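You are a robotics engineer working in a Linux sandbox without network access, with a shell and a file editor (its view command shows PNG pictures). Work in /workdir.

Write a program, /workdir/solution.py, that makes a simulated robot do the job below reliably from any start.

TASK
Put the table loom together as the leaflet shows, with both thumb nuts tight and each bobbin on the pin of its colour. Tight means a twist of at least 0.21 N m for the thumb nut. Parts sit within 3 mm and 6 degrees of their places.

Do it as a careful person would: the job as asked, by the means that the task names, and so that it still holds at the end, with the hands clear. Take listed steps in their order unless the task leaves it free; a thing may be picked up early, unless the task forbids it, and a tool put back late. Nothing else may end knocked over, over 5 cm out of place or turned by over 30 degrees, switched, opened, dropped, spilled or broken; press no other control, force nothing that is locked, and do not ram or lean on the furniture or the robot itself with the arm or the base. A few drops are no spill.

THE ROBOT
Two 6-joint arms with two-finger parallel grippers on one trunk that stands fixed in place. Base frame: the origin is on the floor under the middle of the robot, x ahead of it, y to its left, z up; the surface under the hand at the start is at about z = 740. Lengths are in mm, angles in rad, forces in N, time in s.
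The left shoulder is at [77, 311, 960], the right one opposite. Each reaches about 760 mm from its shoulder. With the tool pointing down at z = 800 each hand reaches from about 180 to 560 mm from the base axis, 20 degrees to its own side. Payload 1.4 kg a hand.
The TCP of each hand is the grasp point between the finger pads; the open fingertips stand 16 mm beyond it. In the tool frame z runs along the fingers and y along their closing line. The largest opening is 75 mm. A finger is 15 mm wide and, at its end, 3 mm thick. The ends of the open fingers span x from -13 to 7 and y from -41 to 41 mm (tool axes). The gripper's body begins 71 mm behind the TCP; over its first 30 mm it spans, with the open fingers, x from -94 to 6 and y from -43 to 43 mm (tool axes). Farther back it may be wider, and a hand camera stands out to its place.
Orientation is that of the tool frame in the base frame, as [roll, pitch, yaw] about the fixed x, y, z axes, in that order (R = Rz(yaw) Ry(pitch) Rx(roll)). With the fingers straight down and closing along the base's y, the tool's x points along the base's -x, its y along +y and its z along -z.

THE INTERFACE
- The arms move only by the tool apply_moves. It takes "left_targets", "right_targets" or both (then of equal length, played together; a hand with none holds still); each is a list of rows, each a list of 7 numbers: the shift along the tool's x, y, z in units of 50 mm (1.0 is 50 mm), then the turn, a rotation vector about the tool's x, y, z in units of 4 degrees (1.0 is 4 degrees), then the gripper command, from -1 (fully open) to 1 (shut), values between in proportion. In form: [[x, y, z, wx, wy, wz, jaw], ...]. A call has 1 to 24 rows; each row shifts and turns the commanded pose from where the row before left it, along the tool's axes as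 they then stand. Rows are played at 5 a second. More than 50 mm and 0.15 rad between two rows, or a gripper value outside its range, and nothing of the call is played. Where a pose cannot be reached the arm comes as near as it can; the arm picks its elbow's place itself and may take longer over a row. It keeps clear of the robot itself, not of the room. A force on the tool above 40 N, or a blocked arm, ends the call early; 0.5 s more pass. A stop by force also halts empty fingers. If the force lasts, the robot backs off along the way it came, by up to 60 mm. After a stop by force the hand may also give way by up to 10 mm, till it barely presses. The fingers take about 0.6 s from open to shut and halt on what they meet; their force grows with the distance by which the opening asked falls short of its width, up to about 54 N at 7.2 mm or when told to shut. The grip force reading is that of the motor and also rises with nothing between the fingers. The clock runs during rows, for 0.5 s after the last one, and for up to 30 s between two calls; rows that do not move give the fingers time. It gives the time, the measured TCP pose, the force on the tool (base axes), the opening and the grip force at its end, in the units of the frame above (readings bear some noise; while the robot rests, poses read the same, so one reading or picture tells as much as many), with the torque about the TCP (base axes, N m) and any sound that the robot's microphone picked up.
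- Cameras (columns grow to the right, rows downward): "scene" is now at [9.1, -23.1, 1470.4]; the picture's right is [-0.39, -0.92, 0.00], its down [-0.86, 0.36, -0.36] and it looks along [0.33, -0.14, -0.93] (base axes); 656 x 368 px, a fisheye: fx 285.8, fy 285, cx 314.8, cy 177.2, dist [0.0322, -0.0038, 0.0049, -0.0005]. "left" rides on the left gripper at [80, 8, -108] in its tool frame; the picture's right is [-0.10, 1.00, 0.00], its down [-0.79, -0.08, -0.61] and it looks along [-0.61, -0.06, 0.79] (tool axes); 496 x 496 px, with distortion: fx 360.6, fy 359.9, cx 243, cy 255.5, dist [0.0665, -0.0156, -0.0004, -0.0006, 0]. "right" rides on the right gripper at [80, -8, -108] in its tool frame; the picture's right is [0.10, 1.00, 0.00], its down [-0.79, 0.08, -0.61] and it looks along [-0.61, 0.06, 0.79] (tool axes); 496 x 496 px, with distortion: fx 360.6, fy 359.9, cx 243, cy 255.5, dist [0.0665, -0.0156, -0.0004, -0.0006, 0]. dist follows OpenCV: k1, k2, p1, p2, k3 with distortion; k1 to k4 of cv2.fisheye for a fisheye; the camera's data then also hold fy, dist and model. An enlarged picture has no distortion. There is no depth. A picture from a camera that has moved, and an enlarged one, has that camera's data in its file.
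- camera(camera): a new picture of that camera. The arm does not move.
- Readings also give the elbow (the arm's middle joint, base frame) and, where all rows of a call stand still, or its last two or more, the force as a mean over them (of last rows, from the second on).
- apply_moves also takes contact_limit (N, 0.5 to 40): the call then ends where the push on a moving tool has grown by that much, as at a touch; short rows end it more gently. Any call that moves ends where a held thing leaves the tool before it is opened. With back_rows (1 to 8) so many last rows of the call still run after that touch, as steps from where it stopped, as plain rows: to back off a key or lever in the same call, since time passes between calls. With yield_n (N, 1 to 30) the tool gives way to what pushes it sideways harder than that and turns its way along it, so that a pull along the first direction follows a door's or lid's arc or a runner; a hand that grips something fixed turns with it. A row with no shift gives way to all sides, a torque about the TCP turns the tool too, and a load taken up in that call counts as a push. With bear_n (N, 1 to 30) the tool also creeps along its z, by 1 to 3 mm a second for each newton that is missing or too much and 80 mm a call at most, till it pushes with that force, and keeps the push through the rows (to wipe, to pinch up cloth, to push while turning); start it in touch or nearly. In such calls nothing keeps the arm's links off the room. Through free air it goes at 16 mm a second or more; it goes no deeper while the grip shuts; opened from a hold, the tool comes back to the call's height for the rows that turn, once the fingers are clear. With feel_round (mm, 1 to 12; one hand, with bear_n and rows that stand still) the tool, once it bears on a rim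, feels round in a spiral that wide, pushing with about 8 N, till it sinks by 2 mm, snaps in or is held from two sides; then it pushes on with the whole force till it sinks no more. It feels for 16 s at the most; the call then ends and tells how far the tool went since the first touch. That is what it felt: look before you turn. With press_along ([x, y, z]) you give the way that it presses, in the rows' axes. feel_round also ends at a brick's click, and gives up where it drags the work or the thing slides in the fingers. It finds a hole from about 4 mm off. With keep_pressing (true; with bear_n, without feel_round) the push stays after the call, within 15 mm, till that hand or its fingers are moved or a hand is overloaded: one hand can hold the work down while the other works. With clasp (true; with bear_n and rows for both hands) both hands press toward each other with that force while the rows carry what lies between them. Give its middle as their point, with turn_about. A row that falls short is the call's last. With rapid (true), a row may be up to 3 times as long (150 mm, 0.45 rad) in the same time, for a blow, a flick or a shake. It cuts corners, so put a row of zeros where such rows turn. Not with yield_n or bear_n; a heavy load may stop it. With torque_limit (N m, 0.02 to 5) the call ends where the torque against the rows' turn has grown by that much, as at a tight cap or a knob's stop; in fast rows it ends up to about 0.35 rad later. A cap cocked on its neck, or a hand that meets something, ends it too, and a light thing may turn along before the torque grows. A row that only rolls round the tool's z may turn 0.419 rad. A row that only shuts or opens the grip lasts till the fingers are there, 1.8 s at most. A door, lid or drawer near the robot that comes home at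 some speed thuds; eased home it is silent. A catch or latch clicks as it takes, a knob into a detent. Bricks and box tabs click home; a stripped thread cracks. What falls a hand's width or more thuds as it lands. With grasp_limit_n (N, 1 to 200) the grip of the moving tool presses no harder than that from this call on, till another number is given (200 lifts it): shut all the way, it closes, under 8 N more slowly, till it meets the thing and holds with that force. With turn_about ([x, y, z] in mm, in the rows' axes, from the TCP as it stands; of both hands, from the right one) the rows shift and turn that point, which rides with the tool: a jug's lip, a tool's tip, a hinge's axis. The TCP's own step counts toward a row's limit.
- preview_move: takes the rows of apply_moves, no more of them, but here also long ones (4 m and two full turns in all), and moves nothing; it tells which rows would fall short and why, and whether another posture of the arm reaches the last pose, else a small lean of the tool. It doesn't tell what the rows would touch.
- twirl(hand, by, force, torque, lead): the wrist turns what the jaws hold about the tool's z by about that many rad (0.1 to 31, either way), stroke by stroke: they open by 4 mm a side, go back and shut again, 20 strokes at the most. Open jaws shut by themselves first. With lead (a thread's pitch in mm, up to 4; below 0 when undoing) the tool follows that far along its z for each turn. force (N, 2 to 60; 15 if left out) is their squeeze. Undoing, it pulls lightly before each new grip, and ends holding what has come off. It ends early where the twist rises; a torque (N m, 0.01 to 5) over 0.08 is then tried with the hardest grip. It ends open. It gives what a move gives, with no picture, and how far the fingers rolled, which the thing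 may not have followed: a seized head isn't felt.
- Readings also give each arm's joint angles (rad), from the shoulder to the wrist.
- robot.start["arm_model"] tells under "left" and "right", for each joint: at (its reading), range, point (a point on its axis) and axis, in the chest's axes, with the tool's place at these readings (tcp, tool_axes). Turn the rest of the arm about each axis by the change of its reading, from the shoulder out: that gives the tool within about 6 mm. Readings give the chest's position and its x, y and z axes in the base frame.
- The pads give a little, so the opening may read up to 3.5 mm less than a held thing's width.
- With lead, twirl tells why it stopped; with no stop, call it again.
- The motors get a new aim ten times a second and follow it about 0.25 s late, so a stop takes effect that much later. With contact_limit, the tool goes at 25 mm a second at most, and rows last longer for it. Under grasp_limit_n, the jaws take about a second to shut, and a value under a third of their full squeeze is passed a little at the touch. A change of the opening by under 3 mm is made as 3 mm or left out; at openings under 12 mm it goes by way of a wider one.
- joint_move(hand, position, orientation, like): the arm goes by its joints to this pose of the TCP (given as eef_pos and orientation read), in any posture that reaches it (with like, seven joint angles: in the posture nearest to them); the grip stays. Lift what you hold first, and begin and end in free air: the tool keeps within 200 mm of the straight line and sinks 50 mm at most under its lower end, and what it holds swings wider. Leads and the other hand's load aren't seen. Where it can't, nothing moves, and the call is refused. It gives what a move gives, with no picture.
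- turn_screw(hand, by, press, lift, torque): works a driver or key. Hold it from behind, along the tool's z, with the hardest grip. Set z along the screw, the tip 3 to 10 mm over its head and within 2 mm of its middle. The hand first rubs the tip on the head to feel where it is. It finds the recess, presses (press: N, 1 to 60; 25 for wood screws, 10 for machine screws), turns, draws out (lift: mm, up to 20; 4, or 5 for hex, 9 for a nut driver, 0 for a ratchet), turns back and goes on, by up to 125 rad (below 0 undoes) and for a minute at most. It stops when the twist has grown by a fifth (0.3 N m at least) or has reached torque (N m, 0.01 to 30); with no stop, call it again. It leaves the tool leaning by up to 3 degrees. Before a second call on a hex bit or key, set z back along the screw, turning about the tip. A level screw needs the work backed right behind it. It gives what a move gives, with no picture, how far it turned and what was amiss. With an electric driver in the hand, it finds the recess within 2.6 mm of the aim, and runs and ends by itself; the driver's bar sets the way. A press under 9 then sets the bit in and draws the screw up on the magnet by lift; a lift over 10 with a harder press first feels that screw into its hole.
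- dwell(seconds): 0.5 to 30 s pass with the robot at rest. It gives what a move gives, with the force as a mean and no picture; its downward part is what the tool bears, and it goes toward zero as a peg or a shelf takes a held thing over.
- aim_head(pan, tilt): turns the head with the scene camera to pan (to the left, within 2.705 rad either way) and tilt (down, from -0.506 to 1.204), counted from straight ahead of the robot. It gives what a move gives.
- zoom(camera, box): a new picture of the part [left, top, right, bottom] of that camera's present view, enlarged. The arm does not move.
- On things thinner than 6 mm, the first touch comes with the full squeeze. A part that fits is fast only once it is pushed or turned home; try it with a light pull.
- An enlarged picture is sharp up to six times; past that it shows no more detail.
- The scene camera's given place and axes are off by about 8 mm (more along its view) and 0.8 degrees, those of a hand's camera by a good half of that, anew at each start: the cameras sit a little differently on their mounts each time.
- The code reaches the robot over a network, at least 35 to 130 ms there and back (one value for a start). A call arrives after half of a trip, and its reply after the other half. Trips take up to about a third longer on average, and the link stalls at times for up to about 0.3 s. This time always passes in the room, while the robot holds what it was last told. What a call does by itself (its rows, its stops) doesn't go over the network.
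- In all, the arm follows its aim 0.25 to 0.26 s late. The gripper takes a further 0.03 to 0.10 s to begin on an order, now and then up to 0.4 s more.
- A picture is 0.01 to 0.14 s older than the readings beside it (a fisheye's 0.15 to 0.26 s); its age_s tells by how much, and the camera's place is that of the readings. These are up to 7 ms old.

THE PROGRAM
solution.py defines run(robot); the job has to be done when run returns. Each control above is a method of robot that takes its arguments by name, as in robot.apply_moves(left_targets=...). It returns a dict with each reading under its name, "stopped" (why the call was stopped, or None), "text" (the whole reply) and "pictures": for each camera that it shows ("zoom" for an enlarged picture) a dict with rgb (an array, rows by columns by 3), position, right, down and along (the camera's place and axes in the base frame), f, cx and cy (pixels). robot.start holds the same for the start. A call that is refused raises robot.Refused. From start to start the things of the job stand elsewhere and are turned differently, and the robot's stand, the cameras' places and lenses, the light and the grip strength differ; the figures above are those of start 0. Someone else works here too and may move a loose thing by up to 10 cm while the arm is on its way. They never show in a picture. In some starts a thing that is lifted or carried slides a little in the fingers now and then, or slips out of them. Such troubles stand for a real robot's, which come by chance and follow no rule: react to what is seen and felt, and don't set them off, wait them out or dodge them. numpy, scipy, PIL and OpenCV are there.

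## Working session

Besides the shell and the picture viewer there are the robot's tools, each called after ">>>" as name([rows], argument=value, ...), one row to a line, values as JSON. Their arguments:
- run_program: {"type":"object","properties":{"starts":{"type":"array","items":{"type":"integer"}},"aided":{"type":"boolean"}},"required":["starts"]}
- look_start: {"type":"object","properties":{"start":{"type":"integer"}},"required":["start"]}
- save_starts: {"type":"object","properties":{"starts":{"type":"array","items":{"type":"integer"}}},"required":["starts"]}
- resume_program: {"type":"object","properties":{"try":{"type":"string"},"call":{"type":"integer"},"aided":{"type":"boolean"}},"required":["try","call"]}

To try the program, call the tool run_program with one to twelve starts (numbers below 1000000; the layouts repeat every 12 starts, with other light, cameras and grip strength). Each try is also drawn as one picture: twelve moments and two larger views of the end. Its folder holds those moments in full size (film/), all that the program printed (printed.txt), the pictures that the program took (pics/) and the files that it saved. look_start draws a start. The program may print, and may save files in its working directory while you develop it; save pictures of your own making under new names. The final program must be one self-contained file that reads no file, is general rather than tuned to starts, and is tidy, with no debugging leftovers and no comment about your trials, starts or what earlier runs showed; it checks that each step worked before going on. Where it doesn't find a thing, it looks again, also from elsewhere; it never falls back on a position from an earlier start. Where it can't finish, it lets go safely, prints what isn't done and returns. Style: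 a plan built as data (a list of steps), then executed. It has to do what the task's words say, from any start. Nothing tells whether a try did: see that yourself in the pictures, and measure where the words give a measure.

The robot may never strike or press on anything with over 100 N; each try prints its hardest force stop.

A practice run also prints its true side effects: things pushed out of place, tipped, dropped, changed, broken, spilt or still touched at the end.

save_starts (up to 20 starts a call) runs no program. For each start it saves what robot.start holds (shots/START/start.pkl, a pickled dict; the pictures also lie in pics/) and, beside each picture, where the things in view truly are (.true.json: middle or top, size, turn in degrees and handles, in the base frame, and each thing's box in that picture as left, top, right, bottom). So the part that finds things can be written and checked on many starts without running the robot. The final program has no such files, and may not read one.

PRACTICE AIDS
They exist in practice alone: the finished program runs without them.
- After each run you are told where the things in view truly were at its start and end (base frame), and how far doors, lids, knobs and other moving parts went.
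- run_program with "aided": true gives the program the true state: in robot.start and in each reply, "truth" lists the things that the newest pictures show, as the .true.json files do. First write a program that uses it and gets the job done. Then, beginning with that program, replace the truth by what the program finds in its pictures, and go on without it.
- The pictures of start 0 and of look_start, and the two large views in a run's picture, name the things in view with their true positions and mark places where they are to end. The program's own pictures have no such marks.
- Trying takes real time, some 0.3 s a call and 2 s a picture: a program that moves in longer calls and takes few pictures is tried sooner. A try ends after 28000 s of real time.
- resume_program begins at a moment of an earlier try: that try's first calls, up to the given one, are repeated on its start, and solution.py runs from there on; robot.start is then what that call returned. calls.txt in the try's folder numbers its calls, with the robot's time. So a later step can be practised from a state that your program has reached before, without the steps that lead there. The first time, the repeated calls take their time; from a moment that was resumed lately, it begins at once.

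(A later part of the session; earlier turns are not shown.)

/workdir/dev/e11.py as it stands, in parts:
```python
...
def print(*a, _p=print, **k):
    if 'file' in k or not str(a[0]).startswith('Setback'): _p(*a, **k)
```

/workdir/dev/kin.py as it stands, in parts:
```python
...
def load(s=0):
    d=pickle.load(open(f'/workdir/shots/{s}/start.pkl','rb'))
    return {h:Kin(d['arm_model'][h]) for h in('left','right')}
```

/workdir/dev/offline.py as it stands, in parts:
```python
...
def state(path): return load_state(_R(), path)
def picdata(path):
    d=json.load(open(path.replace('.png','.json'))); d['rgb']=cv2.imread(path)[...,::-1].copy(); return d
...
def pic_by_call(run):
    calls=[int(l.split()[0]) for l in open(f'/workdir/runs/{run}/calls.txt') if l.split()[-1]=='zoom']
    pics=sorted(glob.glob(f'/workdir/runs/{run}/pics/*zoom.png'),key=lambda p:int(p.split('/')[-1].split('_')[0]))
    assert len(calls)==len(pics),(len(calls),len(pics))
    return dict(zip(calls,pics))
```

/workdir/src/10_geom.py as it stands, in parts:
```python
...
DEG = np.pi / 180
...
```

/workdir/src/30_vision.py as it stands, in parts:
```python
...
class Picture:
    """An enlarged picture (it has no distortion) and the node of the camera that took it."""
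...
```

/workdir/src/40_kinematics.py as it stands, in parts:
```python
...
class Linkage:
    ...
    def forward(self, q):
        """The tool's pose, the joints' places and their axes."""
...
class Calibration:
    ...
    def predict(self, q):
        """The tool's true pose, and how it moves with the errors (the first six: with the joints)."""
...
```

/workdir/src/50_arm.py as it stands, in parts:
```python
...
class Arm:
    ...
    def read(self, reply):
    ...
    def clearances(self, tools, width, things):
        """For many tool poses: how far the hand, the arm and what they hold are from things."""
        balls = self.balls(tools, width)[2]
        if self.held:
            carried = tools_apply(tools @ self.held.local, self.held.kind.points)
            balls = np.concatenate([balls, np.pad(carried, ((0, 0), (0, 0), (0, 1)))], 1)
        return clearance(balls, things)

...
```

```bash
cd /workdir && cat > dev/tr.sh <<'E'
#!/bin/bash
# dev/tr.sh RUN_START FROM TO [grep -v pattern] : trace lines between two call numbers
awk -v a=$2 -v b=$3 '{c=substr($0,2,index($0,"s]")); split(c,x," "); if (x[1]+0>=a && x[1]+0<=b) print}' /workdir/runs/$1/trace.txt | grep -v "${4:-XXXX}" | sed -E 's/ +/ /g; s/^\[ ?([0-9]+) [0-9]+s\]/\1/; s/-0\. /0 /g; s/\. / /g' | cut -c1-${5:-190}
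E
chmod +x dev/tr.sh; dev/tr.sh 029_start38 440 530 "calibrate\| lag "
```

```text
440 p127 look right hand [-0.3 -0.2 -0.9 0.1 0.1 -0.1] rest [ 0.8 422.8] nut [-0.3 0.7 0.1 0 0 0 ] [ 0.9 54 ] grades 0.70 0.77
442 p128 look right hand [-0.5 0.4 0.1 0 0 0 ] rest [ 0.7 368.9] nut [ 0.1 -0.1 -0.1 0 0 0 ] [ 0.9 22 ] grades 0.60 0.79 !roller 0.38/16
442 at grip, off [-0.4 0.5 -0.1 -0.2 -0.3 -0.1]
443 width 27.6 of 28.4
445 p129 look right hand [-0.3 0.3 -0.1 0 0 0 ] rest [ 0.8 446.1] nut [-0.5 0 -0.3 0.1 0.2 -0.1] [ 0.9 45 ] grades 0.74 0.85 !roller 0.35/17
450 p130 look right hand [-0.2 0.3 -0.4 0 0.1 0 ] rest [ 0.8 2435.7] nut [ 1 0 -1.9 0 -0.7 0 ] [ 0.9 64 ] grades 0.56 0.86
454 p131 look right hand [ 0.2 0 0.3 0 0 0 ] rest [ 0.8 2287.6] nut [ 0 0 -0.5 0 -0.5 0 ] [ 1 51.] grades 0.83 0.93
454 over seat, off [ 1.2 -0.2 0.4 0.3 -0.5 -0.1] truth-est [ 0.7 -0.4 0 ] tilt 1
455 pressed, off [-0.5 -0.2 -0.9 0.1 0.1 0 ] F [-1.4 -0.3 2 ]
458 p132 look right hand [-0.1 0.1 0.5 0 0 0 ] rest [ 0.8 2219.2] nut [ 0.3 0.1 -0.3 0 -0.1 0 ] [ 0.9 44 ] grades 0.79 0.88
458 seen, off [-0.7 0 -0.4 0.1 0 0.3] truth-est [ 0.5 0.4 -0.1] tilt 0
463 p133 look right hand [ 0.3 -0.2 0.3 0 0 0 ] rest [ 0.8 2533.5] nut [-0.3 0 -0.5 -0.3 0.3 0 ] [ 0.9 147 ] grades 0.67 0.86
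463 released, off [-0.3 0 -0.5 -0.3 0.3 0 ] truth-est [ 0.1 -0.8 -0.2] tilt 0
472 p134 survey boa 0.90 sid 0.90 sid 0.97 hed 0.78 rol 0.77 rol 0.95 rai 0.95 rai 0.89 com 0.83 bob 0.84 bob 0.78 bob 0.78 nut 1.00 nut 0.89 head [-0.3 -0.1 0 0 0 0 ]
473 p135 look left hand [0 0 0 0 0 0.] rest [ 0.8 578.9] grades 0.77
474 p136 look right hand [-0.1 -0.2 -0.4 -0.1 0.1 0 ] rest [ 0.7 626.5] grades 0.69
474 saved state 474
474 STEP tighten the left nut
474 stroke 9.0 left 12 [600 13 863.] lean 82 az -40 tiltY 0 spare 151 room 0.55 -> [610 17 863.] lean 82 az -95 tiltY -0 spare 12 room 0.15 [-6 0 15.]
477 p137 look left hand [-0.7 -0.9 0.2 0 0 0 ] rest [ 0.8 360.7] nut [ 0 0 -0.1 0 0 0 ] [ 0.6 77 ] grades 0.70 0.62
479 p138 look left hand [-0.3 -0.8 0 0 0 0 ] rest [ 0.8 360.6] nut [ 0 0 0 0 0 -0.] [ 0.5 70 ] grades 0.64 0.52
479 p139 look left hand [-0.7 -1 -0.1 -0.2 -0.2 -0.4] rest [ 0.8 368.2] nut [ 0 0 0 0 0 -0.] [ 0.5 68 ] grades 0.66 0.48
479 SETBACK the nut is not seen
490 p140 survey boa 0.91 sid 0.88 sid 0.97 hed 0.80 rol 0.79 rol 0.95 rai 0.94 rai 0.89 com 0.86 bob 0.86 bob 0.83 bob 0.82 nut 1.00 nut 0.92 head [-0.3 -0.1 0 0 0 0 ]
491 p141 look left hand [-0.1 0.1 0.2 0 -0.1 0 ] rest [ 0.8 581.4] grades 0.74
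492 p142 look right hand [-0.2 0 -0.1 0 0 0 ] rest [ 0.7 632.7] grades 0.69
492 saved state 492
492 STEP tighten the left nut
492 stroke 9.0 left 12 [601 13 863.] lean 82 az -40 tiltY 0 spare 151 room 0.55 -> [610 17 863.] lean 82 az -95 tiltY -0 spare 12 room 0.15 [-6 0 15.]
495 p143 look left hand [-0.4 -0.9 -0.2 0 0 -0.1] rest [ 0.9 364.8] nut [0 0 -0.1 0 0 0 ] [ 0.6 78 ] grades 0.73 0.67
497 p144 look left hand [-0.3 -0.1 0.5 0 0 0 ] rest [ 0.8 348.2] nut [0 0 0.1 0 0 0 ] [ 0.5 68 ] grades 0.62 0.56
497 p145 look left hand [-0.2 0 0.6 -0.1 -0.2 -0.3] rest [ 0.9 359.6] nut [0 0 0 0 0 0.] [ 0.4 68 ] grades 0.64 0.48
497 SETBACK the nut is not seen
508 p146 survey boa 0.91 sid 0.91 sid 0.97 hed 0.79 rol 0.83 rol 0.95 rai 0.97 rai 0.91 com 0.83 bob 0.86 bob 0.82 bob 0.81 nut 1.00 nut 0.92 head [-0.2 -0.1 0 0 0 0 ]
509 p147 look left hand [-0.2 0.2 -0.2 0.1 0 0 ] rest [ 0.8 588.4] grades 0.75
510 p148 look right hand [-0.1 0 0 0 0 0 ] rest [ 0.7 635.7] grades 0.69
510 saved state 510
510 STEP tighten the left nut
510 stroke 9.0 left 12 [600 13 863.] lean 82 az -40 tiltY 0 spare 151 room 0.55 -> [610 17 863.] lean 82 az -95 tiltY -0 spare 12 room 0.15 [-6 0 15.]
513 p149 look left hand [ 0.2 0.7 0.2 0 0 0 ] rest [ 0.9 340.3] nut [0 0 0 0 0 0.] [ 0.9 78 ] grades 0.68 0.90 !roller 0.32/37
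515 p150 look left hand [-0.1 0.1 -0.5 0 0 0 ] rest [ 0.8 372.6] nut [0 0 -0.3 0 0 0 ] [ 0.9 63 ] grades 0.65 0.92 !roller 0.26/47
515 at grip, off [-0.4 0.1 -1.2 0.1 -0.1 0 ]
515 nut at 5.06 truth-est [-0.3 -0.5 0.3] tilt 0
520 p151 look left hand [-0.3 0.1 0.7 0 0 0 ] rest [ 0.8 369.6] nut [0 0 -0.3 0 0 0 ] [ 0.6 64 ] grades 0.62 0.65 !roller 0.30/47
520 nut at 4.78 truth-est [ 0.4 -0.5 0.7] tilt 0
525 p152 look left hand [-0.3 0.2 -0.2 0 0 0 ] rest [ 0.8 371.6] nut [ 0 0 -0.5 0 0 0 ] [ 0.9 59 ] grades 0.64 0.85 !roller 0.30/46
525 nut at 4.25 truth-est [ 0.6 -0.4 0.1] tilt 0
530 p153 look left hand [-0.2 0.2 0.7 0 0 0 ] rest [ 0.8 364 ] nut [ 0 0 -0.4 0 0 0 ] [ 0.7 60 ] grades 0.61 0.65 !roller 0.34/47
530 nut at 3.88 truth-est [ 0.3 -0.4 0.6] tilt 0
```

View /tmp/m.png

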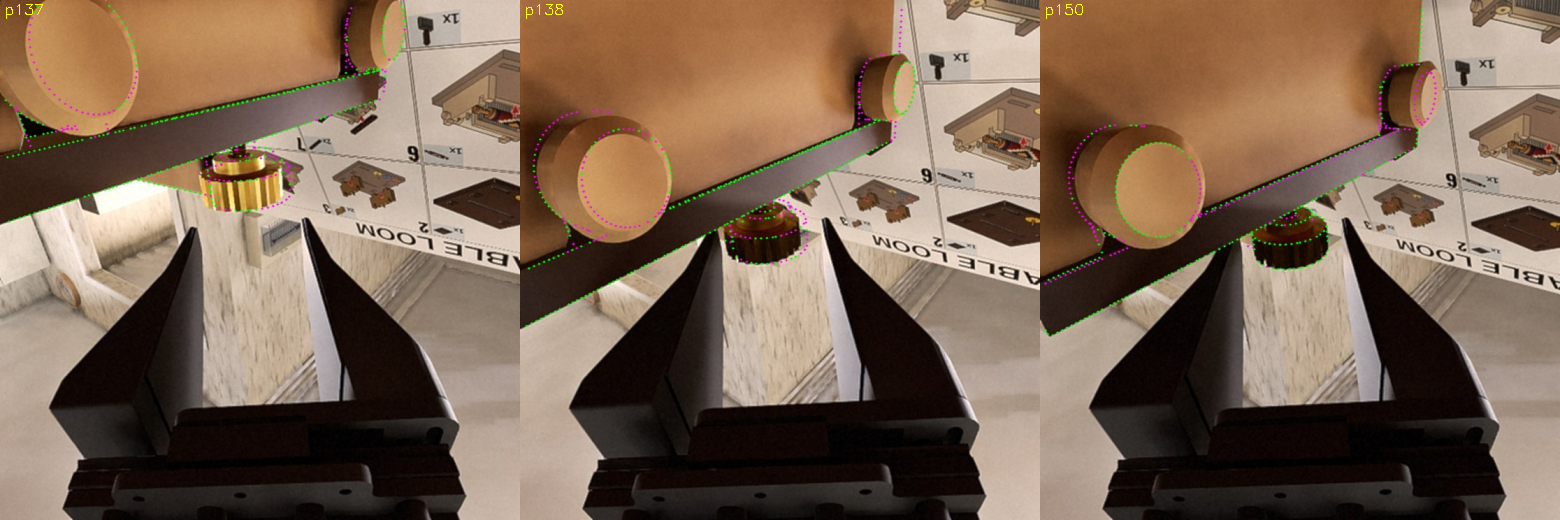

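```bash
cd /workdir && dev/tr.sh 029_start45 505 560 "calibrate" | cut -c1-175; echo; dev/tr.sh 029_start44 325 371 "calibrate\|survey" | cut -c1-175
```

```text
512 p133 survey boa 0.90 sid 0.86 sid 0.90 hed 0.64 rol 0.92 rol 0.69 rai 0.99 rai 0.82 com 0.80 bob 0.90 bob 0.85 bob 0.87 nut 0.95 nut 0.96 head [ 0.1 0 0.1 0 0 0 ]
513 p134 look left hand [0 -0.2 0.1 0 0.1 0.1] rest [ 0.8 671.3] grades 0.74
514 p135 look right hand [-0.1 0 0 0 0 0 ] rest [ 0.8 603.6] grades 0.81
514 saved state 514
514 STEP tighten the left nut
514 stroke 8.1 left 11 [600 113 864.] lean 82 az -40 tiltY 0 spare 183 room 0.48 -> [608 117 864.] lean 82 az -90 tiltY 0 spare 12 room 0.11 [-6 0 15.]
516 lag [-2.3 -0.2 -2.1 0.2 0.4 0.5] bias [ 3 0.7 2.6 -0.2 -0.4 0 ] trail [ 1 1 -0.6 -1 1 1 ]
517 p136 look left hand [ 0.7 -0.1 1.2 0 0 0 ] rest [ 0.9 324.1] nut [0 0 -0.1 0 0 0 ] [ 0.9 88 ] grades 0.82 0.87
518 lag [0 -0.4 0.8 0 0.2 -0.3] bias [ 0.7 0.6 0.4 -0.1 -0.1 0.4] trail [ 1 1 -1 -1 1 1.]
519 p137 look left hand [ 0.1 0 0.6 0 0 0 ] rest [ 0.8 374.8] nut [ 0 0 0.3 0 0 0 ] [ 0.9 76 ] grades 0.75 0.89
519 at grip, off [-0.3 0.1 -0.6 0.1 -0.2 0.2]
519 nut at 6.09 truth-est [-0.9 -0.3 -0.5] tilt 0
520 lag [-0.7 -0.1 -0.6 0.2 0 -0.1] bias [ 0.7 0.2 1.2 -0.1 0.1 0.2] trail [ 1 -1 1 -1 1 1.]
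521 lag [ 0.7 0.1 0.5 0 -0.3 0.1] bias [0.1 0.1 0.7 0.2 0.1 0 ] trail [ 1 -1 1 -1 1 1.]
522 lag [-0.2 0.6 -1.2 -0.1 0.1 0 ] bias [ 0.7 0.2 1.2 0.2 -0.2 0.2] trail [ 1 -1 1 -1 1 1.]
523 lag [-0.2 -1 -0.1 0.2 0.3 0.1] bias [ 0.5 0.8 0 0.1 -0.1 0.2] trail [ 1 -1 1 -1 1 1.]
524 p138 look left hand [-0.1 -0.5 0.7 0 0 0 ] rest [ 0.8 367.2] nut [ 0 0 -0.3 0 0 0 ] [ 0.9 74 ] grades 0.68 0.85
524 nut at 5.80 truth-est [0 0 -0.2] tilt 0
525 lag [ 0.9 -0.8 1.7 -0.1 -0.2 0 ] bias [ 0.3 -0.2 0 0.2 0.2 0.3] trail [ 1 -1 1 -1 1 1.]
526 lag [-1 -0.9 -1.9 0.1 0.1 -0.3] bias [ 1.1 -1 1.6 0.1 0 0.3] trail [ 1 -1 1 -1 1 1.]
527 lag [ 0.6 1.5 1.6 -0.1 -0.1 0.2] bias [ 0.1 -1.9 -0.3 0.2 0.1 0 ] trail [ 1 -1 1 -1 1 1.]
528 lag [ 0.1 -2.1 0.4 -0.3 -0.2 0 ] bias [ 0.7 -0.4 1.3 0.2 0 0.2] trail [ 1 -1 1 -1 1 1.]
529 p139 look left hand [-0.6 -0.6 0.5 0 0 0 ] rest [ 0.7 373.6] nut [ 0 0 -0.4 0 0 0 ] [ 0.9 72 ] grades 0.64 0.83
529 nut at 5.36 truth-est [-0.1 0 -0.8] tilt 0
530 lag [ 0.7 0.8 -1.1 0 0.3 0.1] bias [ 0.8 -2.5 1.7 -0.1 -0.2 0.2] trail [ 1 -1 1 -1 1 1.]
531 lag [ 0 -1 1.1 0.1 -0.1 -0.2] bias [ 1.4 -1.7 0.6 -0.1 0.1 0.3] trail [ 1 -1 1 -1 1 1.]
532 lag [-1 0.5 -1.1 0.3 -0.1 0 ] bias [ 1.5 -2.8 1.7 0 0 0.1] trail [ 1 -1 1 -1 1 1.]
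533 lag [-0.1 -0.1 -0.6 -0.3 -0.1 0.3] bias [ 0.5 -2.3 0.6 0.3 0 0.1] trail [ 1 -1 1 -1 1 1.]
534 p140 look left hand [-0.1 -0.2 -0.3 0 0 0 ] rest [ 0.8 368.6] nut [ 0 0 -0.4 0 0 0 ] [ 0.8 68 ] grades 0.67 0.83
534 nut at 4.95 truth-est [ 0.3 0.4 -0.4] tilt 0
535 lag [ 1.2 0.5 0.3 0.2 0.1 -0.1] bias [ 0.4 -2.4 0 0 -0.1 0.4] trail [ 1 -1 1 -1 1 1.]
536 lag [-0.2 0.6 0.8 -0.1 -0.1 -0.1] bias [ 1.5 -1.9 0.3 0.2 0 0.3] trail [ 1 -1 1 -1 1 1.]
537 lag [ 0.4 -1.1 0.8 -0.2 0 -0.1] bias [ 1.3 -1.3 1 0.1 -0.1 0.3] trail [ 1 -1 1 -1 1 1.]
538 lag [-0.1 0.2 -2.4 0.2 0.3 0.1] bias [ 1.7 -2.4 1.8 0 -0.1 0.2] trail [ 1 -1 1 -1 1 1.]
539 p141 look left hand [-0.8 -1 -0.5 0 0 0 ] rest [ 0.8 384.2] nut [ 0 0 -0.2 0 0 0 ] [ 0.4 71 ] grades 0.74 0.43
539 p142 look left hand [-0.3 -2.7 -0.4 0.3 0.1 0.4] rest [ 0.9 363.2] nut [ 0 0 0 0 0 0.] [ 0.4 77 ] grades 0.78 0.42
539 SETBACK the nut is not seen
550 p143 survey boa 0.88 sid 0.92 sid 0.91 hed 0.68 rol 0.92 rol 0.94 rai 0.95 rai 0.85 com 0.81 bob 0.91 bob 0.85 bob 0.89 nut 0.93 nut 0.94 head [ 0.2 -0.1 -0.3 0 0 0 ]
551 p144 look left hand [0 -0.5 0.1 0.1 0 0 ] rest [ 0.8 660.8] grades 0.72
552 p145 look right hand [-0.1 -0.1 0 0 0 0 ] rest [ 0.8 600.6] grades 0.80
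552 saved state 552
552 STEP tighten the left nut
552 stroke 8.1 left 11 [600 113 863.] lean 82 az -40 tiltY 0 spare 182 room 0.48 -> [609 117 863.] lean 82 az -90 tiltY -0 spare 11 room 0.11 [-6 0 15.]
554 lag [-0.1 0.4 0 -0.1 -0.1 -0.1] bias [ 1.6 -2.3 -0.6 0.2 0.2 0.3] trail [ 1 1 -0.6 -1 1 1 ]
555 p146 look left hand [ 0.1 -0.1 0.5 0 0 0 ] rest [ 0.8 330.7] nut [ 0 0 -0.9 0 0 0 ] [ 0.9 87 ] grades 0.68 0.90 !roller 0.28/18 !roller 0.33/27
556 lag [ 0.2 -0.3 0.3 0 -0.2 -0.2] bias [ 1.5 -1.9 -0.6 0.1 0.1 0.2] trail [ 1 1 -1 -1 1 1.]
557 p147 look left hand [-0.6 -1.1 0.1 0 0 0 ] rest [ 0.8 380.6] nut [0 0 -0.3 0 0 0 ] [ 0.7 66 ] grades 0.69 0.71
557 at grip, off [-0.9 -1.1 -0.1 -0.1 0.1 0.3]
557 nut at 3.61 truth-est [ 0.1 -0.1 -0.1] tilt 0
558 lag [-7.2 -2.1 8.7 -0.9 -0.7 49.7] bias [ 1.8 -2.2 -0.2 0.1 0 0 ] trail [ 1 -1 1 -1 1 1.]
559 STOPPED left: stopped in row 12 (left hand): the held thing left the tool; the commanded pose is now the measured one F [ 1 0.2 -0.1]
559 SETBACK stopped in row 12 (left hand): the held thing left the tool; the commanded pose is now the measured one

328 p090 look right hand [ 0.4 -0.3 0.1 0 0 0 ] rest [ 0.9 3123.7] nut [-0.1 -0.5 -0.1 -0.3 0 0 ] [ 1 157.] grades 0.67 0.94
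328 released, off [-0.1 -0.5 -0.1 -0.3 0 0 ] truth-est [-0.3 -0.1 -0.4] tilt 0
338 p092 look left hand [ 0 0.1 0.1 0 0 0 ] rest [ 0.8 599.3] grades 0.85
339 p093 look right hand [-0.1 0.5 -0.4 0 0.1 0 ] rest [ 0.8 658.7] grades 0.76
339 saved state 339
339 STEP tighten the right nut
339 stroke 7.3 right 10 [ 608 -157 865.] lean 67 az 85 tiltY 0 spare 12 room 0.37 -> [ 600 -153 865.] lean 67 az 40 tiltY -0 spare 162 room 0.93 [-6 0 15.]
341 lag [ 0 0.1 4.8 -0.2 -0.2 0.1] bias [0 -0.1 3 0.4 -0.1 0.2] trail [ 1 1 1 -1 -1 1.]
342 p094 look right hand [-1.7 -0.2 -0.8 -0.2 0.2 0 ] rest [ 0.8 503.8] nut [ 0 0 0.2 0 0 0 ] [ 1 53.] grades 0.67 0.98
343 lag [0 0.1 -5.2 -0.1 0 -0.3] bias [ 0 0 7.8 0.2 -0.4 0.3] trail [ 1 1 1 -1 -1 1.]
344 p095 look right hand [-0.2 -0.3 1.1 0 0 0 ] rest [ 0.8 477.2] nut [0 0 0 0 0 0.] [ 0.9 68 ] grades 0.73 0.93
344 at grip, off [ 0.2 -0.4 6.6 0.1 -0.1 0.3]
345 lag [-1.2 -0.1 -1.7 0.1 0.2 0.2] bias [0 0.1 2.6 0.1 -0.3 -0.1] trail [ 1 1 1 -1 -1 1.]
346 p096 look right hand [-0.2 -0.1 -0.7 -0.2 0 0 ] rest [ 0.9 514.6] nut [0 0 -0.4 0 0 0 ] [ 0.9 71 ] grades 0.73 0.89
346 at grip, off [ 1.1 -0.1 1 -0.3 -0.2 0 ]
346 nut at 5.63 truth-est [-1.2 -0.5 -0.2] tilt 0
347 lag [-2.8 -1.3 -4.7 -0.2 1.5 0.1] bias [-1.2 0 0.9 0.2 -0.1 0.1] trail [-1 1 -1 1 -1 -1.]
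348 lag [-3.7 0.7 -5.3 -0.5 1.5 -0.4] bias [-4 -1.3 -3.8 0 1.4 0.2] trail [-1 1 -1 1 -1 -1.]
349 lag [-1.2 4.3 -2.7 0.6 -0.1 0.6] bias [-7.7 -0.6 -9.1 -0.5 2.9 -0.1] trail [-1 1 -1 1 -1 -1.]
349 SETBACK something is in the way
361 p098 look left hand [-0.1 0.1 0.1 0 0 0 ] rest [ 0.9 599.2] grades 0.86
362 p099 look right hand [ 0.1 0.1 -0.3 0 0 0 ] rest [ 0.8 666.9] grades 0.78
362 saved state 362
362 STEP tighten the right nut
362 stroke 7.2 right 10 [ 608 -157 865.] lean 67 az 85 tiltY 0 spare 12 room 0.37 -> [ 600 -153 865.] lean 67 az 40 tiltY -0 spare 161 room 0.93 [-6 0 15.]
364 lag [ 6.9 0.3 9.1 0.7 -2.8 0.1] bias [-7.7 -0.6 -9.1 -0.5 2.9 -0.1] trail [ 1 1 1 -1 -1 1.]
365 p100 look right hand [-2 -0.5 -0.8 -0.2 0.2 0.1] rest [ 0.8 487 ] nut [0 0 0.1 0 0 0 ] [ 1 51.] grades 0.66 0.93
366 lag [ 0.2 0 1 0.1 -0.1 0.2] bias [-0.8 -0.4 0 0.2 0.1 0 ] trail [ 1 1 1 -1 -1 1.]
367 p101 look right hand [-0.1 -0.5 0.4 0 0 0 ] rest [ 0.9 474 ] nut [0 0 0.2 0 0 0 ] [ 0.9 70 ] grades 0.77 0.85
367 at grip, off [ 0.4 -0.5 -0.7 -0.1 0.1 -0.4]
367 nut at 5.79 truth-est [-1.1 -0.5 -0.2] tilt 0
368 lag [-4.7 0.5 -5.7 -0.4 1.8 -0.3] bias [-0.6 -0.3 1 0.3 0 0.2] trail [-1 1 -1 1 -1 -1.]
369 lag [-2.7 -0.8 -5.3 -0.4 1.3 0.2] bias [-5.3 0.1 -4.7 -0.1 1.8 -0.1] trail [-1 1 -1 1 -1 -1.]
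370 lag [-2.4 5.3 -3.3 0.3 0.2 0.5] bias [ -8 -0.7 -10 -0.5 3.1 0.2] trail [-1 1 -1 1 -1 -1.]
370 SETBACK something is in the way
```

```bash
cd /workdir && cat >> dev/offline.py <<'E'
def looks(run):
    """all look dumps of a run"""
    out=[]
    with open(f'/workdir/runs/{run}/looks.pkl','rb') as f:
        while True:
            try: out.append(pickle.load(f))
            except EOFError: return out
_base={}
def at_look(run,d):
    """job, arm, focus at a dumped look; its pictures come from the run's folder"""
    if run not in _base:
        s=pickle.load(open(sorted(glob.glob(f'/workdir/runs/{run}/state_*.pkl'))[0],'rb')); _base[run]=(s['start'],s['fisheye'],pic_by_call(run))
    start,fish,pics=_base[run]; job=state(dict(d,start=start,fisheye=fish)); b=job.bench
    arm=[a for a in b.arms if a.name==d['arm']][0]; c=d['calls']-d['n']+1
    b.shoot=lambda a,*_: Picture(picdata(pics[c if a is arm else d['calls']]),a.camera); b.glance=lambda p: picdata(pics[c+1])
    return job,arm,None if d['focus'] is None else job.nodes[d['focus']]
E
cat > /tmp/u.py <<'E'
exec(open('/workdir/dev/offline.py').read())
run='029_start44'; d=[d for d in looks(run) if d['calls']==346][0]; job,arm,nut=at_look(run,d); b=job.bench
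print(arm.q, arm.calibration.state[:6]*1e3, arm.calibration.state[arm.calibration.BASE][:3], arm.link.zero)
S=arm.calibration.predict(arm.q)[1][:,:6]
for l in ([0,.1,4.8,-.2,-.2,.1],[-2.8,-1.3,-4.7,-.2,1.5,.1],[-3.7,.7,-5.3,-.5,1.5,-.4],[-1.2,4.3,-2.7,.6,-.1,.6],[-4.7,.5,-5.7,-.4,1.8,-.3]):
    print((np.linalg.solve(S,np.array(l)*np.r_[1,1,1,[DEG]*3])*1e3).round())
print(arm.hand.local, arm.link.forward(arm.q)[1])
for t in b.things: print(t.name, t.step, arm.clearances(arm.hand.local[None],40,[t]))
E
python3 /tmp/u.py; sed -n '555,562p' runs/029_start45/calls.txt;  sed -n '344,351p' runs/029_start44/calls.txt; grep -h "stroke" runs/029_start*/trace.txt | grep "stroke .* right" | cut -c12-150 | sort -u -k3,22 | head -30
```

```text
[ 0.03  1.1   0.86  0.84  0.43 -1.36] [ -0.05   7.56   1.83  66.   -24.4   80.7 ] [16.6  -7.67 -4.76] [ 0.    1.57  0.24 -0.24  1.57 -0.  ]
[ 1. -6. -9. 16.  3. -4.]
[ -2.  21. -27.  43.   2. -11.]
[  3.  -4.  24. -11.  10.  20.]
[  6.   6.   4.  -8. -11.  -5.]
[ 3. -1. 19.  0.  8. 15.]
[[  -0.03   -1.      0.08  609.85]
 [  -0.38    0.09    0.92 -157.08]
 [  -0.92   -0.     -0.38  866.42]
 [   0.      0.      0.      1.  ]] [[  60.   -300.    919.1 ]
 [  79.99 -299.36  960.  ]
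 [ 314.71 -292.41 1080.71]
 [ 564.16 -284.88 1044.2 ]
 [ 626.34 -283.05  987.95]
 [ 593.19 -251.91  960.78]]
board None [40.]
side right side [12.77]
side left side [40.]
heddle heddle [12.55]
roller warp roller [19.9]
roller kilim roller [20.04]
rail left rail [40.]
rail right rail [10.62]
comb None [40.]
bobbin None [40.]
bobbin None [40.]
bobbin None [36.25]
nut right nut [4.44]
nut None [40.]
tray None [40.]
tray None [40.]
555 904.0 s zoom
556 906.4 s apply_moves
557 906.4 s zoom
558 911.1 s apply_moves
559 914.4 s apply_moves
560 917.1 s apply_moves
561 919.0 s apply_moves
562 923.0 s apply_moves
344 423.9 s zoom
345 426.2 s apply_moves
346 426.3 s zoom
347 432.0 s apply_moves
348 437.0 s apply_moves
349 441.7 s apply_moves
350 443.3 s apply_moves
351 444.5 s apply_moves
   stroke 7.1 right 10 [ 607. -157.  865.] lean 60 az 80 tiltY -0 spare 26 room 0.53 -> [ 599. -153.  865.] lean 60 az 35 tiltY -0 spare 14
   stroke 7.3 right 10 [ 608. -157.  865.] lean 67 az 85 tiltY 0 spare 12 room 0.37 -> [ 600. -153.  865.] lean 67 az 40 tiltY -0 spare 162
   stroke 7.5 right 10 [607. -55. 865.] lean 67 az 85 tiltY -0 spare 28 room 0.45 -> [600. -51. 865.] lean 68 az 40 tiltY -0 spare 139 room
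   stroke 7.5 right 11 [ 605. -155.  866.] lean 53 az 80 tiltY -0 spare 13 room 0.51 -> [ 597. -149.  866.] lean 53 az 30 tiltY -0 spare 12
   stroke 8.0 right 11 [ 607. -157.  865.] lean 67 az 85 tiltY -0 spare 14 room 0.35 -> [ 599. -153.  865.] lean 67 az 35 tiltY -0 spare 16
   stroke 7.9 right 11 [ 608. -155.  865.] lean 67 az 85 tiltY -0 spare 12 room 0.35 -> [ 600. -150.  865.] lean 67 az 35 tiltY -0 spare 16
   stroke 8.0 right 11 [ 608. -157.  860.] lean 67 az 85 tiltY -0 spare 13 room 0.35 -> [ 599. -153.  860.] lean 67 az 35 tiltY -0 spare 16
   stroke 7.6 right 11 [ 608. -157.  861.] lean 52 az 80 tiltY -0 spare 16 room 0.55 -> [ 600. -152.  861.] lean 52 az 30 tiltY -0 spare 12
   stroke 8.0 right 11 [ 608. -206.  865.] lean 67 az 80 tiltY -0 spare 19 room 0.37 -> [ 600. -200.  865.] lean 67 az 30 tiltY -0 spare 17
   stroke 8.1 right 11 [608. -58. 865.] lean 68 az 85 tiltY -0 spare 23 room 0.43 -> [600. -53. 865.] lean 68 az 35 tiltY -0 spare 139 room
   stroke 8.9 right 12 [ 607. -108.  865.] lean 68 az 85 tiltY -0 spare 24 room 0.39 -> [ 598. -102.  865.] lean 68 az 30 tiltY 0 spare 163
   stroke 8.8 right 12 [606. -58. 865.] lean 67 az 85 tiltY 0 spare 21 room 0.43 -> [598. -52. 865.] lean 67 az 30 tiltY 0 spare 139 room 1
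   stroke 6.0 right 8 [ 608. -155.  865.] lean 67 az 80 tiltY -0 spare 37 room 0.41 -> [ 602. -152.  865.] lean 67 az 45 tiltY -0 spare 150
   stroke 6.7 right 9 [ 608. -156.  865.] lean 67 az 80 tiltY -0 spare 34 room 0.40 -> [ 601. -152.  865.] lean 68 az 40 tiltY -0 spare 156
```

```bash
cd /workdir; dev/tr.sh 029_start36 60 80 "calibrate\| lag " 250 | head -24; echo; dev/tr.sh 029_start42 222 232 "calibrate\| lag " 230 | head -12; echo; dev/tr.sh 029_start46 430 472 "calibrate" 200 | head -40
```

```text
68 p019 survey boa 0.87 sid 0.90 sid 0.85 hed 0.62 rol 0.50 rol 0.68 rai 0.45 rai 0.45 com 0.44 bob 0.23 bob 0.73 bob 0.53 nut 0.55 nut 0.94 head [ 0.1 -1 0.8 0.2 -0.1 0 ]
68 gone: roller white [ 649.9 -323.3 760.2]
68 gone: rail None [560.3 196.4 744.2]
68 gone: rail None [560.5 145.8 744.1]
68 gone: comb None [ 483.9 -410.3 744 ]
68 gone: bobbin red [ 521.2 -353.7 743.6]
68 gone: bobbin yellow [ 521.4 -291.9 743.3]
68 gone: nut None [ 459 -325.9 743.4]
69 p020 look left hand [ 0.3 0.4 -0.1 0 0 0 ] rest [ 0.8 498.1] grades 0.73
70 p021 look right hand [-0.1 0 0 0 0 0 ] rest [ 0.8 611.1] grades 0.81
74 p022 examine roller 0.72/544 at [ 648.1 -322.9 760.9] lean 1 moved [-1.8 0.4 0.7 -0.1 -0.5 -0.1] overlap False truth-est [-0.1 -0.1 -0.9]* tilt 4
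76 p023 examine rail 0.74/545 at [561.1 193.9 749.6] lean 3 moved [ 0.8 -2.8 -0.6 -3.2 0.2 -0.1] overlap False truth-est [-1.1 1.1 0.4]* tilt 0
78 p024 examine rail 0.72/584 at [561 143.9 749.6] lean 3 moved [ 0.6 -2.2 -0.6 -2.7 0.2 -0.1] overlap False truth-est [-1 1.1 0.4]* tilt 0
80 p025 examine comb 0.76/332 at [ 484.8 -412.2 790.5] lean 1 moved [ 0.9 -2.4 0.5 -0.7 -0.1 0.4] overlap False truth-est [-1.8 1.2 -0.5]* tilt 0

222 p060 survey boa 0.91 sid 0.98 sid 0.89 hed 0.75 rol 0.84 rol 0.90 rai 0.79 rai 0.76 com 0.78 bob 0.91 bob 0.90 bob 0.84 nut 0.17 nut 0.19 head [-0.2 0.1 -0.2 0 0 0.1]
222 gone: nut None [ 452.7 -174.6 743.6]
222 gone: nut None [ 451.6 -239.6 743.6]
223 p061 look left hand [ 0 0 0 0 0 0.] rest [ 0.8 763.7] grades 0.80
224 p062 look right hand [-0.6 0.2 -0.3 0.2 0 -0.1] rest [ 0.8 636.2] grades 0.80
228 p063 examine nut 0.95/330 at [ 459 -174.3 751.7] lean 0 moved [ 6.3 0.2 0.6 -0.2 -0.3 0.3] overlap False truth-est [ 2 1.3 -0.7]* tilt 0
230 p064 examine nut 0.86/210 at [ 457.3 -239.4 751.8] lean 0 moved [5.6 0.2 0.7 0.1 0.2 0.1] overlap False truth-est [ 2.7 0.4 -0.8]* tilt 0
230 saved state 230
230 STEP fit the right rail
230 direct 4.3
230 leg 4.3 left pick [478 243 761.] lean 45 az 0 tiltY 0 spare 252 room 0.74 put [527 -46 849.] lean 45 az -0 tiltY -0 spare 56 room 1.03 grip [-80.9 0 17.1]

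438 p113 survey boa 0.90 sid 0.90 sid 0.77 hed 0.86 rol 0.95 rol 0.91 rai 0.93 rai 0.66 com 0.79 bob 0.88 bob 0.87 bob 0.86 nut 0.89 nut 0.92 head [-0.3 0.1 0 0 0 0 ]
439 p114 look left hand [-0.2 -0.1 0.2 -0.1 0 -0.1] rest [ 0.8 629 ] grades 0.85
440 p115 look right hand [-0.5 0.1 -0.6 -0.1 0.1 0.1] rest [ 0.9 636 ] grades 0.82
440 saved state 440
440 STEP fit the left nut
440 direct 5.4
440 leg 5.4 right pick [ 470 -298 761.] lean 53 az 45 tiltY -0 spare 236 room 0.76 put [606 50 868.] lean 53 az 65 tiltY 0 spare 18 room 0.73 grip [-5.2 0 18 ]
442 lag [ 1.1 -1.1 -1.8 0 0.1 0 ] bias [ 1.7 6 6.1 -0.1 -0.7 0.2] trail [ 1 1 1 -1 -1 1.]
443 p116 look right hand [ 0.6 -0.1 -0.6 0.1 0 -0.1] rest [ 0.9 551.4] nut [-0.2 0.2 0.1 0 0 0 ] [ 1 75.] grades 0.87 0.96
444 lag [-0.1 -0.7 0.2 -0.3 -0.2 -0.1] bias [ 2.8 4.9 4.3 -0.1 -0.6 0.2] trail [ 1 1 1 -1 -1 1.]
445 p117 look right hand [-0.2 -0.1 -0.5 0 0 0 ] rest [ 0.9 350.1] nut [ 0 -0.1 0 0 0 0 ] [ 0.9 23 ] grades 0.79 0.86
445 at grip, off [-0.2 0.7 -0.5 0.2 0.2 0.1]
446 width 27.8 of 28.4
448 p118 look right hand [0 -0.2 -0.4 0.1 0.1 0 ] rest [ 0.9 460 ] nut [-0.3 0 -0.3 0.1 0.2 -0.1] [ 1 44.] grades 0.78 0.97
450 lag [-2.8 3.7 7.4 0.7 -0.8 0.5] bias [ 2.8 4.2 4.5 -0.4 -0.8 0 ] trail [ 1 1 1 -1 1 1.]
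450 SETBACK something is in the way
453 lag [-0.5 1.9 -0.2 0.7 -0.6 0.1] bias [ 2.8 4.2 4.5 -0.4 -0.8 0 ] trail [ 1 1 1 -1 1 1.]
456 p119 look right hand [ 1.7 -0.1 0.4 0 0 0 ] rest [ 0.8 1424.1] nut [ 0.7 0 -1 0 0.7 0 ] [ 1 57.] grades 0.80 0.87
468 p120 survey boa 0.90 sid 0.91 sid 0.77 hed 0.86 rol 0.94 rol 0.91 rai 0.92 rai 0.77 com 0.79 bob 0.88 bob 0.87 bob 0.86 nut 0.91 nut 0.48 head [-0.3 0.1 0 0 0 0 ]
468 gone: nut None [387.6 -0.6 755.6]
469 p121 look left hand [-0.1 0 0.1 0 0 0 ] rest [ 0.9 611 ] grades 0.86
470 p122 look right hand [-0.2 -0.4 -0.4 -0.1 0 0 ] rest [ 0.9 629.9] grades 0.84
```

```bash
cd /workdir && dev/tr.sh 029_start36 10 24 "calibrate\| lag " 250 | head -7; dev/tr.sh 029_start42 180 213 "calibrate\|look" 200; cat > /tmp/u.py <<'E'
exec(open('/workdir/dev/offline.py').read())
np.set_printoptions(precision=1)
for run,a,z in (('029_start42',140,226),):
  for d in looks(run):
    if a<=d['calls']<=z: print(d['calls'],d['arm'],[(t['name'][:9],t['centre'][:2]) for t in d['truth'] if 'nut' in t['name'] or 'yarn' in t['name'] or 'comb' in t['name']])
E
python3 /tmp/u.py
```

```text
14 board 0.93 at [591 -66.9 740 ]
17 p003 head mount 0.91 [-3.9 4.7 1.4 -0.4 0 -0.1] board [587 -61.8 740 ] 0.18
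20 p004 head mount 0.91 [ 2.6 3.7 -2.2 -0.6 0.2 0.1] board [585.2 -70.3 740.1] -0.01
22 p005 survey boa 0.91 sid 0.85 sid 0.73 hed 0.72 rol 0.94 rol 0.89 rai 0.99 rai 0.91 com 0.78 bob 0.85 bob 0.84 bob 0.73 nut 0.96 nut 0.94 head [ 0.2 1 1.4 -0.2 0.1 0 ]
23 p006 look left hand [0 2.3 2.7 0 -1.9 1 ] rest [ 0.8 899.5] grades 0.71
24 p007 look right hand [ 4 1.5 1.7 1.9 -0.6 1.7] rest [ 0.8 672.9] grades 0.71
24 saved state 24
185 p050 survey boa 0.89 sid 0.93 sid 0.88 hed 0.76 rol 0.86 rol 0.89 rai 0.78 rai 0.77 com 0.83 bob 0.92 bob 0.89 bob 0.84 nut 0.96 nut 0.92 head [-0.1 0 0.1 0 0 0 ]
187 saved state 187
187 STEP fit the kilim roller
187 direct 2.1
187 leg 2.1 right pick [ 578 -242 766.] lean 46 az 79 tiltY -10 spare 47 room 0.44 put [547 24 825.] lean 46 az 80 tiltY -10 spare 43 room 0.91 grip [-4.9 1.1 6 ]
189 lag [-0.7 -1.3 -1.2 0.1 0.3 0 ] bias [ 1.6 1 2.3 0 -0.4 -0.1] trail [ 1 1 -1 -1 -1 -1.]
191 lag [-0.3 0.4 0 0 0 0.3] bias [ 0.9 -0.2 1.2 0.1 -0.1 -0.1] trail [ 1 1 -1 -1 -1 -0.9]
192 at grip, off [ 0.3 -0.1 0.7 0.1 -0.1 -0.2]
193 width 30.8 of 32.6
197 lag [ 1.3 0.9 1.7 0 -0.5 -0.4] bias [ 0.6 0.1 1.2 0.1 -0.1 0.2] trail [ 1 1 1 -1 1 1.]
201 lag [-0.6 -2.4 -1.4 0 0.5 0.1] bias [ 1.9 1 2.9 0.1 -0.5 -0.2] trail [ 1 1 1 -1 1 1.]
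204 over seat, off [ 0.8 1.2 0.8 0 -0.5 -0.2] truth-est [ 0.2 -0.3 0.2] tilt 7
205 pressed, off [ 0 -1.6 -1.9 -0.4 0.3 -0.3] F [-0.7 -0.8 0.4]
208 seen, off [-0.5 0.4 -0.9 -0.4 0.3 0 ] truth-est [-0.5 0.5 -0.1] tilt 6
213 released, off [-0.7 0.3 -1.5 0 0 -0.1] truth-est [-0.3 -0.4 0.5] tilt 6
147 left [('weaving c', [478.0, -324.0]), ('thumb nut', [454.0, -174.0]), ('thumb nut', [453.0, -239.0]), ('red yarn ', [549.0, -235.0])]
148 right [('weaving c', [478.0, -324.0]), ('thumb nut', [454.0, -174.0]), ('thumb nut', [453.0, -239.0]), ('red yarn ', [549.0, -235.0])]
152 right [('weaving c', [478.0, -324.0]), ('thumb nut', [454.0, -174.0]), ('thumb nut', [453.0, -239.0]), ('red yarn ', [549.0, -235.0])]
154 right [('weaving c', [478.0, -324.0]), ('thumb nut', [454.0, -174.0]), ('thumb nut', [453.0, -239.0]), ('red yarn ', [549.0, -235.0])]
157 right [('weaving c', [478.0, -324.0]), ('thumb nut', [454.0, -174.0]), ('thumb nut', [453.0, -239.0]), ('red yarn ', [549.0, -235.0])]
162 right [('weaving c', [478.0, -324.0]), ('thumb nut', [454.0, -174.0]), ('thumb nut', [453.0, -239.0]), ('red yarn ', [549.0, -235.0])]
166 right [('weaving c', [478.0, -324.0]), ('thumb nut', [454.0, -174.0]), ('thumb nut', [453.0, -239.0]), ('red yarn ', [549.0, -235.0])]
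170 right [('weaving c', [478.0, -324.0]), ('thumb nut', [454.0, -174.0]), ('thumb nut', [453.0, -239.0]), ('red yarn ', [549.0, -235.0])]
175 right [('weaving c', [478.0, -324.0]), ('thumb nut', [454.0, -174.0]), ('thumb nut', [453.0, -239.0]), ('red yarn ', [549.0, -235.0])]
186 left [('weaving c', [478.0, -324.0]), ('thumb nut', [454.0, -174.0]), ('thumb nut', [453.0, -239.0]), ('red yarn ', [549.0, -235.0])]
187 right [('weaving c', [478.0, -324.0]), ('thumb nut', [454.0, -174.0]), ('thumb nut', [453.0, -239.0]), ('red yarn ', [549.0, -235.0])]
190 right [('weaving c', [478.0, -324.0]), ('thumb nut', [454.0, -174.0]), ('thumb nut', [453.0, -239.0]), ('red yarn ', [549.0, -235.0])]
192 right [('weaving c', [478.0, -324.0]), ('thumb nut', [454.0, -174.0]), ('thumb nut', [453.0, -239.0]), ('red yarn ', [549.0, -235.0])]
195 right [('weaving c', [480.0, -324.0]), ('thumb nut', [461.0, -173.0]), ('thumb nut', [460.0, -239.0]), ('red yarn ', [551.0, -235.0])]
200 right [('weaving c', [480.0, -324.0]), ('thumb nut', [461.0, -173.0]), ('thumb nut', [460.0, -239.0]), ('red yarn ', [551.0, -235.0])]
204 right [('weaving c', [480.0, -324.0]), ('thumb nut', [461.0, -173.0]), ('thumb nut', [460.0, -239.0]), ('red yarn ', [551.0, -235.0])]
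208 right [('weaving c', [480.0, -324.0]), ('thumb nut', [461.0, -173.0]), ('thumb nut', [460.0, -239.0]), ('red yarn ', [551.0, -235.0])]
213 right [('weaving c', [480.0, -324.0]), ('thumb nut', [461.0, -173.0]), ('thumb nut', [460.0, -239.0]), ('red yarn ', [551.0, -235.0])]
223 left [('weaving c', [480.0, -324.0]), ('thumb nut', [461.0, -173.0]), ('thumb nut', [460.0, -239.0]), ('red yarn ', [551.0, -235.0])]
224 right [('weaving c', [480.0, -324.0]), ('thumb nut', [461.0, -173.0]), ('thumb nut', [460.0, -239.0]), ('red yarn ', [551.0, -235.0])]
```

```bash
cd /workdir && head -22 runs/029_start36/calls.txt | tr '\n' ';'; python3 - <<'E'
import json,glob
for k in (36,37):
  for f in sorted(glob.glob(f'/workdir/runs/029_start{k}/pics/*.json'))[:22]:
    d=json.load(open(f)); n=f.split('/')[-1]
    if d['position'][2]>1300 and (n[:3] in('002','007','008','014','016','017','019','020','022') or 'scene' in n): print(k,n,d['position'],d['along'],d['right'],d.get('age_s'))
E
grep -h "head mount\|p005" runs/029_start*/trace.txt | sed -E 's/ +/ /g; s/survey.*head/survey/' | cut -c10-120
```

```text
1 1.2 s aim_head;2 1.3 s camera;3 1.4 s zoom;4 1.7 s zoom;5 5.1 s apply_moves;6 8.3 s apply_moves;7 8.4 s zoom;8 8.6 s zoom;9 8.7 s zoom;10 8.9 s zoom;11 9.0 s zoom;12 9.2 s zoom;13 9.3 s zoom;14 9.5 s zoom;15 17.9 s aim_head;16 18.0 s camera;17 18.1 s zoom;18 20.0 s aim_head;19 20.1 s camera;20 20.2 s zoom;21 21.9 s aim_head;22 22.0 s camera;36 000_scene.json [23.3, -17.8, 1480.2] [0.4809, -0.1235, -0.8681] [-0.2488, -0.9686, 0.0] 0.175
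36 002_scene.json [32.7, -0.1, 1487.7] [0.5802, -0.0006, -0.8145] [-0.0011, -1.0, 0.0] 0.153
36 008_zoom.json [32.7, -0.1, 1487.7] [0.5802, -0.0006, -0.8145] [-0.0011, -1.0, 0.0] 0.175
36 014_zoom.json [32.7, -0.1, 1487.7] [0.5802, -0.0006, -0.8145] [-0.0011, -1.0, 0.0] 0.182
36 018_scene.json [45.0, 38.5, 1523.9] [0.7856, 0.3327, -0.5216] [0.39, -0.9208, 0.0] 0.176
36 019_zoom.json [45.0, 38.5, 1523.9] [0.7856, 0.3328, -0.5216] [0.39, -0.9208, 0.0] 0.166
36 021_scene.json [45.0, -38.5, 1523.9] [0.7859, -0.3322, -0.5216] [-0.3893, -0.9211, 0.0] 0.182
36 022_zoom.json [45.0, -38.5, 1523.9] [0.7859, -0.3322, -0.5216] [-0.3893, -0.9211, 0.0] 0.183
36 024_scene.json [32.9, 0.1, 1488.0] [0.5833, 0.0006, -0.8122] [0.0011, -1.0, 0.0] 0.158
37 000_scene.json [22.6, 6.9, 1477.8] [0.4631, 0.0465, -0.8851] [0.0999, -0.995, 0.0] 0.246
37 002_scene.json [32.9, -0.0, 1487.9] [0.5824, -0.0003, -0.8129] [-0.0005, -1.0, 0.0] 0.237
37 008_zoom.json [32.9, -0.0, 1487.9] [0.5824, -0.0003, -0.8129] [-0.0005, -1.0, 0.0] 0.243
37 014_zoom.json [32.9, -0.0, 1487.9] [0.5824, -0.0003, -0.8129] [-0.0005, -1.0, 0.0] 0.232
37 018_scene.json [44.9, 38.5, 1523.7] [0.7844, 0.3321, -0.5239] [0.3899, -0.9209, 0.0] 0.228
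37 019_zoom.json [44.9, 38.5, 1523.7] [0.7844, 0.3321, -0.5239] [0.3899, -0.9208, 0.0] 0.228
37 021_scene.json [44.9, -38.4, 1523.7] [0.7844, -0.3322, -0.5239] [-0.39, -0.9208, 0.0] 0.221
37 022_zoom.json [44.9, -38.4, 1523.7] [0.7844, -0.3322, -0.5239] [-0.39, -0.9208, 0.0] 0.221
37 024_scene.json [32.8, 0.1, 1487.8] [0.5814, 0.0001, -0.8136] [0.0002, -1.0, 0.0] 0.221
 p003 head mount 0.91 [-3.9 4.7 1.4 -0.4 0. -0.1] board [587. -61.8 740. ] 0.18
 p004 head mount 0.91 [ 2.6 3.7 -2.2 -0.6 0.2 0.1] board [585.2 -70.3 740.1] -0.01
] p005 survey [ 0.2 1. 1.4 -0.2 0.1 0. ]
 p003 head mount 0.94 [ 0.3 3.7 -11.8 -0.9 -0.3 0.3] board [584.8 -71.8 740. ] -0.03
 p004 head mount 0.93 [ -0.2 4. -11.7 -0.9 -0.3 0.3] board [584.3 -71.4 740. ] -0.04
] p005 survey [-0. -0.1 -0. 0.1 0. 0. ]
 p003 head mount 0.88 [-3.8 -0.2 6.6 0. 0.1 0.2] board [585.3 -65.9 740. ] 0.08
 p004 head mount 0.90 [-0.9 -1. 5.1 -0.1 0.2 0.3] board [584.9 -69.2 740. ] 0.01
] p005 survey [ 0. -0.3 0.7 0.1 0. 0. ]
 p003 head mount 0.93 [-0.6 2.4 -5.3 0.3 0.7 -0.6] board [584.5 32.8 740. ] 0.05
 p004 head mount 0.95 [ 2.7 1.5 -6.9 0.3 0.7 -0.5] board [584.3 28.8 740.1] -0.04
] p005 survey [-0.1 0.6 0.7 -0.1 0. -0. ]
 p003 head mount 0.94 [ 1.5 -0.6 11.1 0.4 0. -0.4] board [ 585.1 -123.3 740. ] -0.11
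 p004 head mount 0.97 [-0.8 -0. 12.4 0.5 -0. -0.5] board [ 586. -120.1 740. ] -0.04
] p005 survey [-0.3 0.4 0.3 -0. -0. -0. ]
 p003 head mount 0.93 [-4.1 5.1 5.7 -0. 0.9 -0.2] board [ 586.2 -119.4 740. ] 0.02
 p004 head mount 0.95 [-4. 5.2 5.6 -0. 0.9 -0.2] board [ 586.1 -119.5 740. ] 0.03
] p005 survey [-0.6 0.1 0.5 0. -0.1 -0.1]
 p003 head mount 0.94 [-1.9 4.8 -4.4 0.2 0.3 -0.1] board [584.7 33.6 740. ] 0.12
 p004 head mount 0.94 [ 0.9 4.9 -6.4 0.2 0.4 -0. ] board [583.4 28.9 740. ] -0.04
 p005 survey [-0.5 -0.1 0.3 0.1 -0. -0.1]
 p003 head mount 0.96 [-5.9 -2.5 4.4 0.1 0.1 0.5] board [583.4 -61.4 740. ] 0.18
 p004 head mount 0.96 [ 0.3 -3.5 1.1 -0. 0.2 0.6] board [582. -68.8 740.1] 0.01
] p005 survey [-0.7 0.5 1. -0.1 -0. -0.1]
 p003 head mount 0.96 [-0. 0.6 9.5 0.8 -0.1 -0.4] board [585.5 -67.8 740. ] 0.10
 p004 head mount 0.95 [ 2.7 0.3 7.9 0.7 -0. -0.4] board [584.4 -71.3 740. ] 0.01
] p005 survey [-0.1 -0.1 0.5 0.1 0. 0. ]
 p003 head mount 0.94 [-8. 6. 8.1 0.3 -0.5 -0.5] board [583.2 33.3 740. ] 0.04
 p004 head mount 0.95 [-5.1 4.7 7.2 0.3 -0.6 -0.5] board [584.1 31.3 740.1] 0.06
] p005 survey [-0.4 0. 0.8 0. -0. -0.1]
 p003 head mount 0.92 [-3.6 -0.4 4. -0.2 0.4 0.5] board [581. -24.6 740. ] -0.22
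 p004 head mount 0.92 [-4.8 -0.8 5.4 -0.1 0.2 0.4] board [582.9 -20.7 740. ] -0.08
 p005 survey [-0.5 0.5 0.6 -0.1 0. -0.1]
 p003 head mount 0.96 [ 4.4 -4.8 -5.9 0. 0.1 -0.6] board [586.7 -62.9 740. ] 0.16
 p004 head mount 0.94 [10. -6. -9. -0.1 0.2 -0.4] board [585.4 -70.1 740.1] -0.01
] p005 survey [-0.4 0.2 0.8 -0. 0. -0. ]
```

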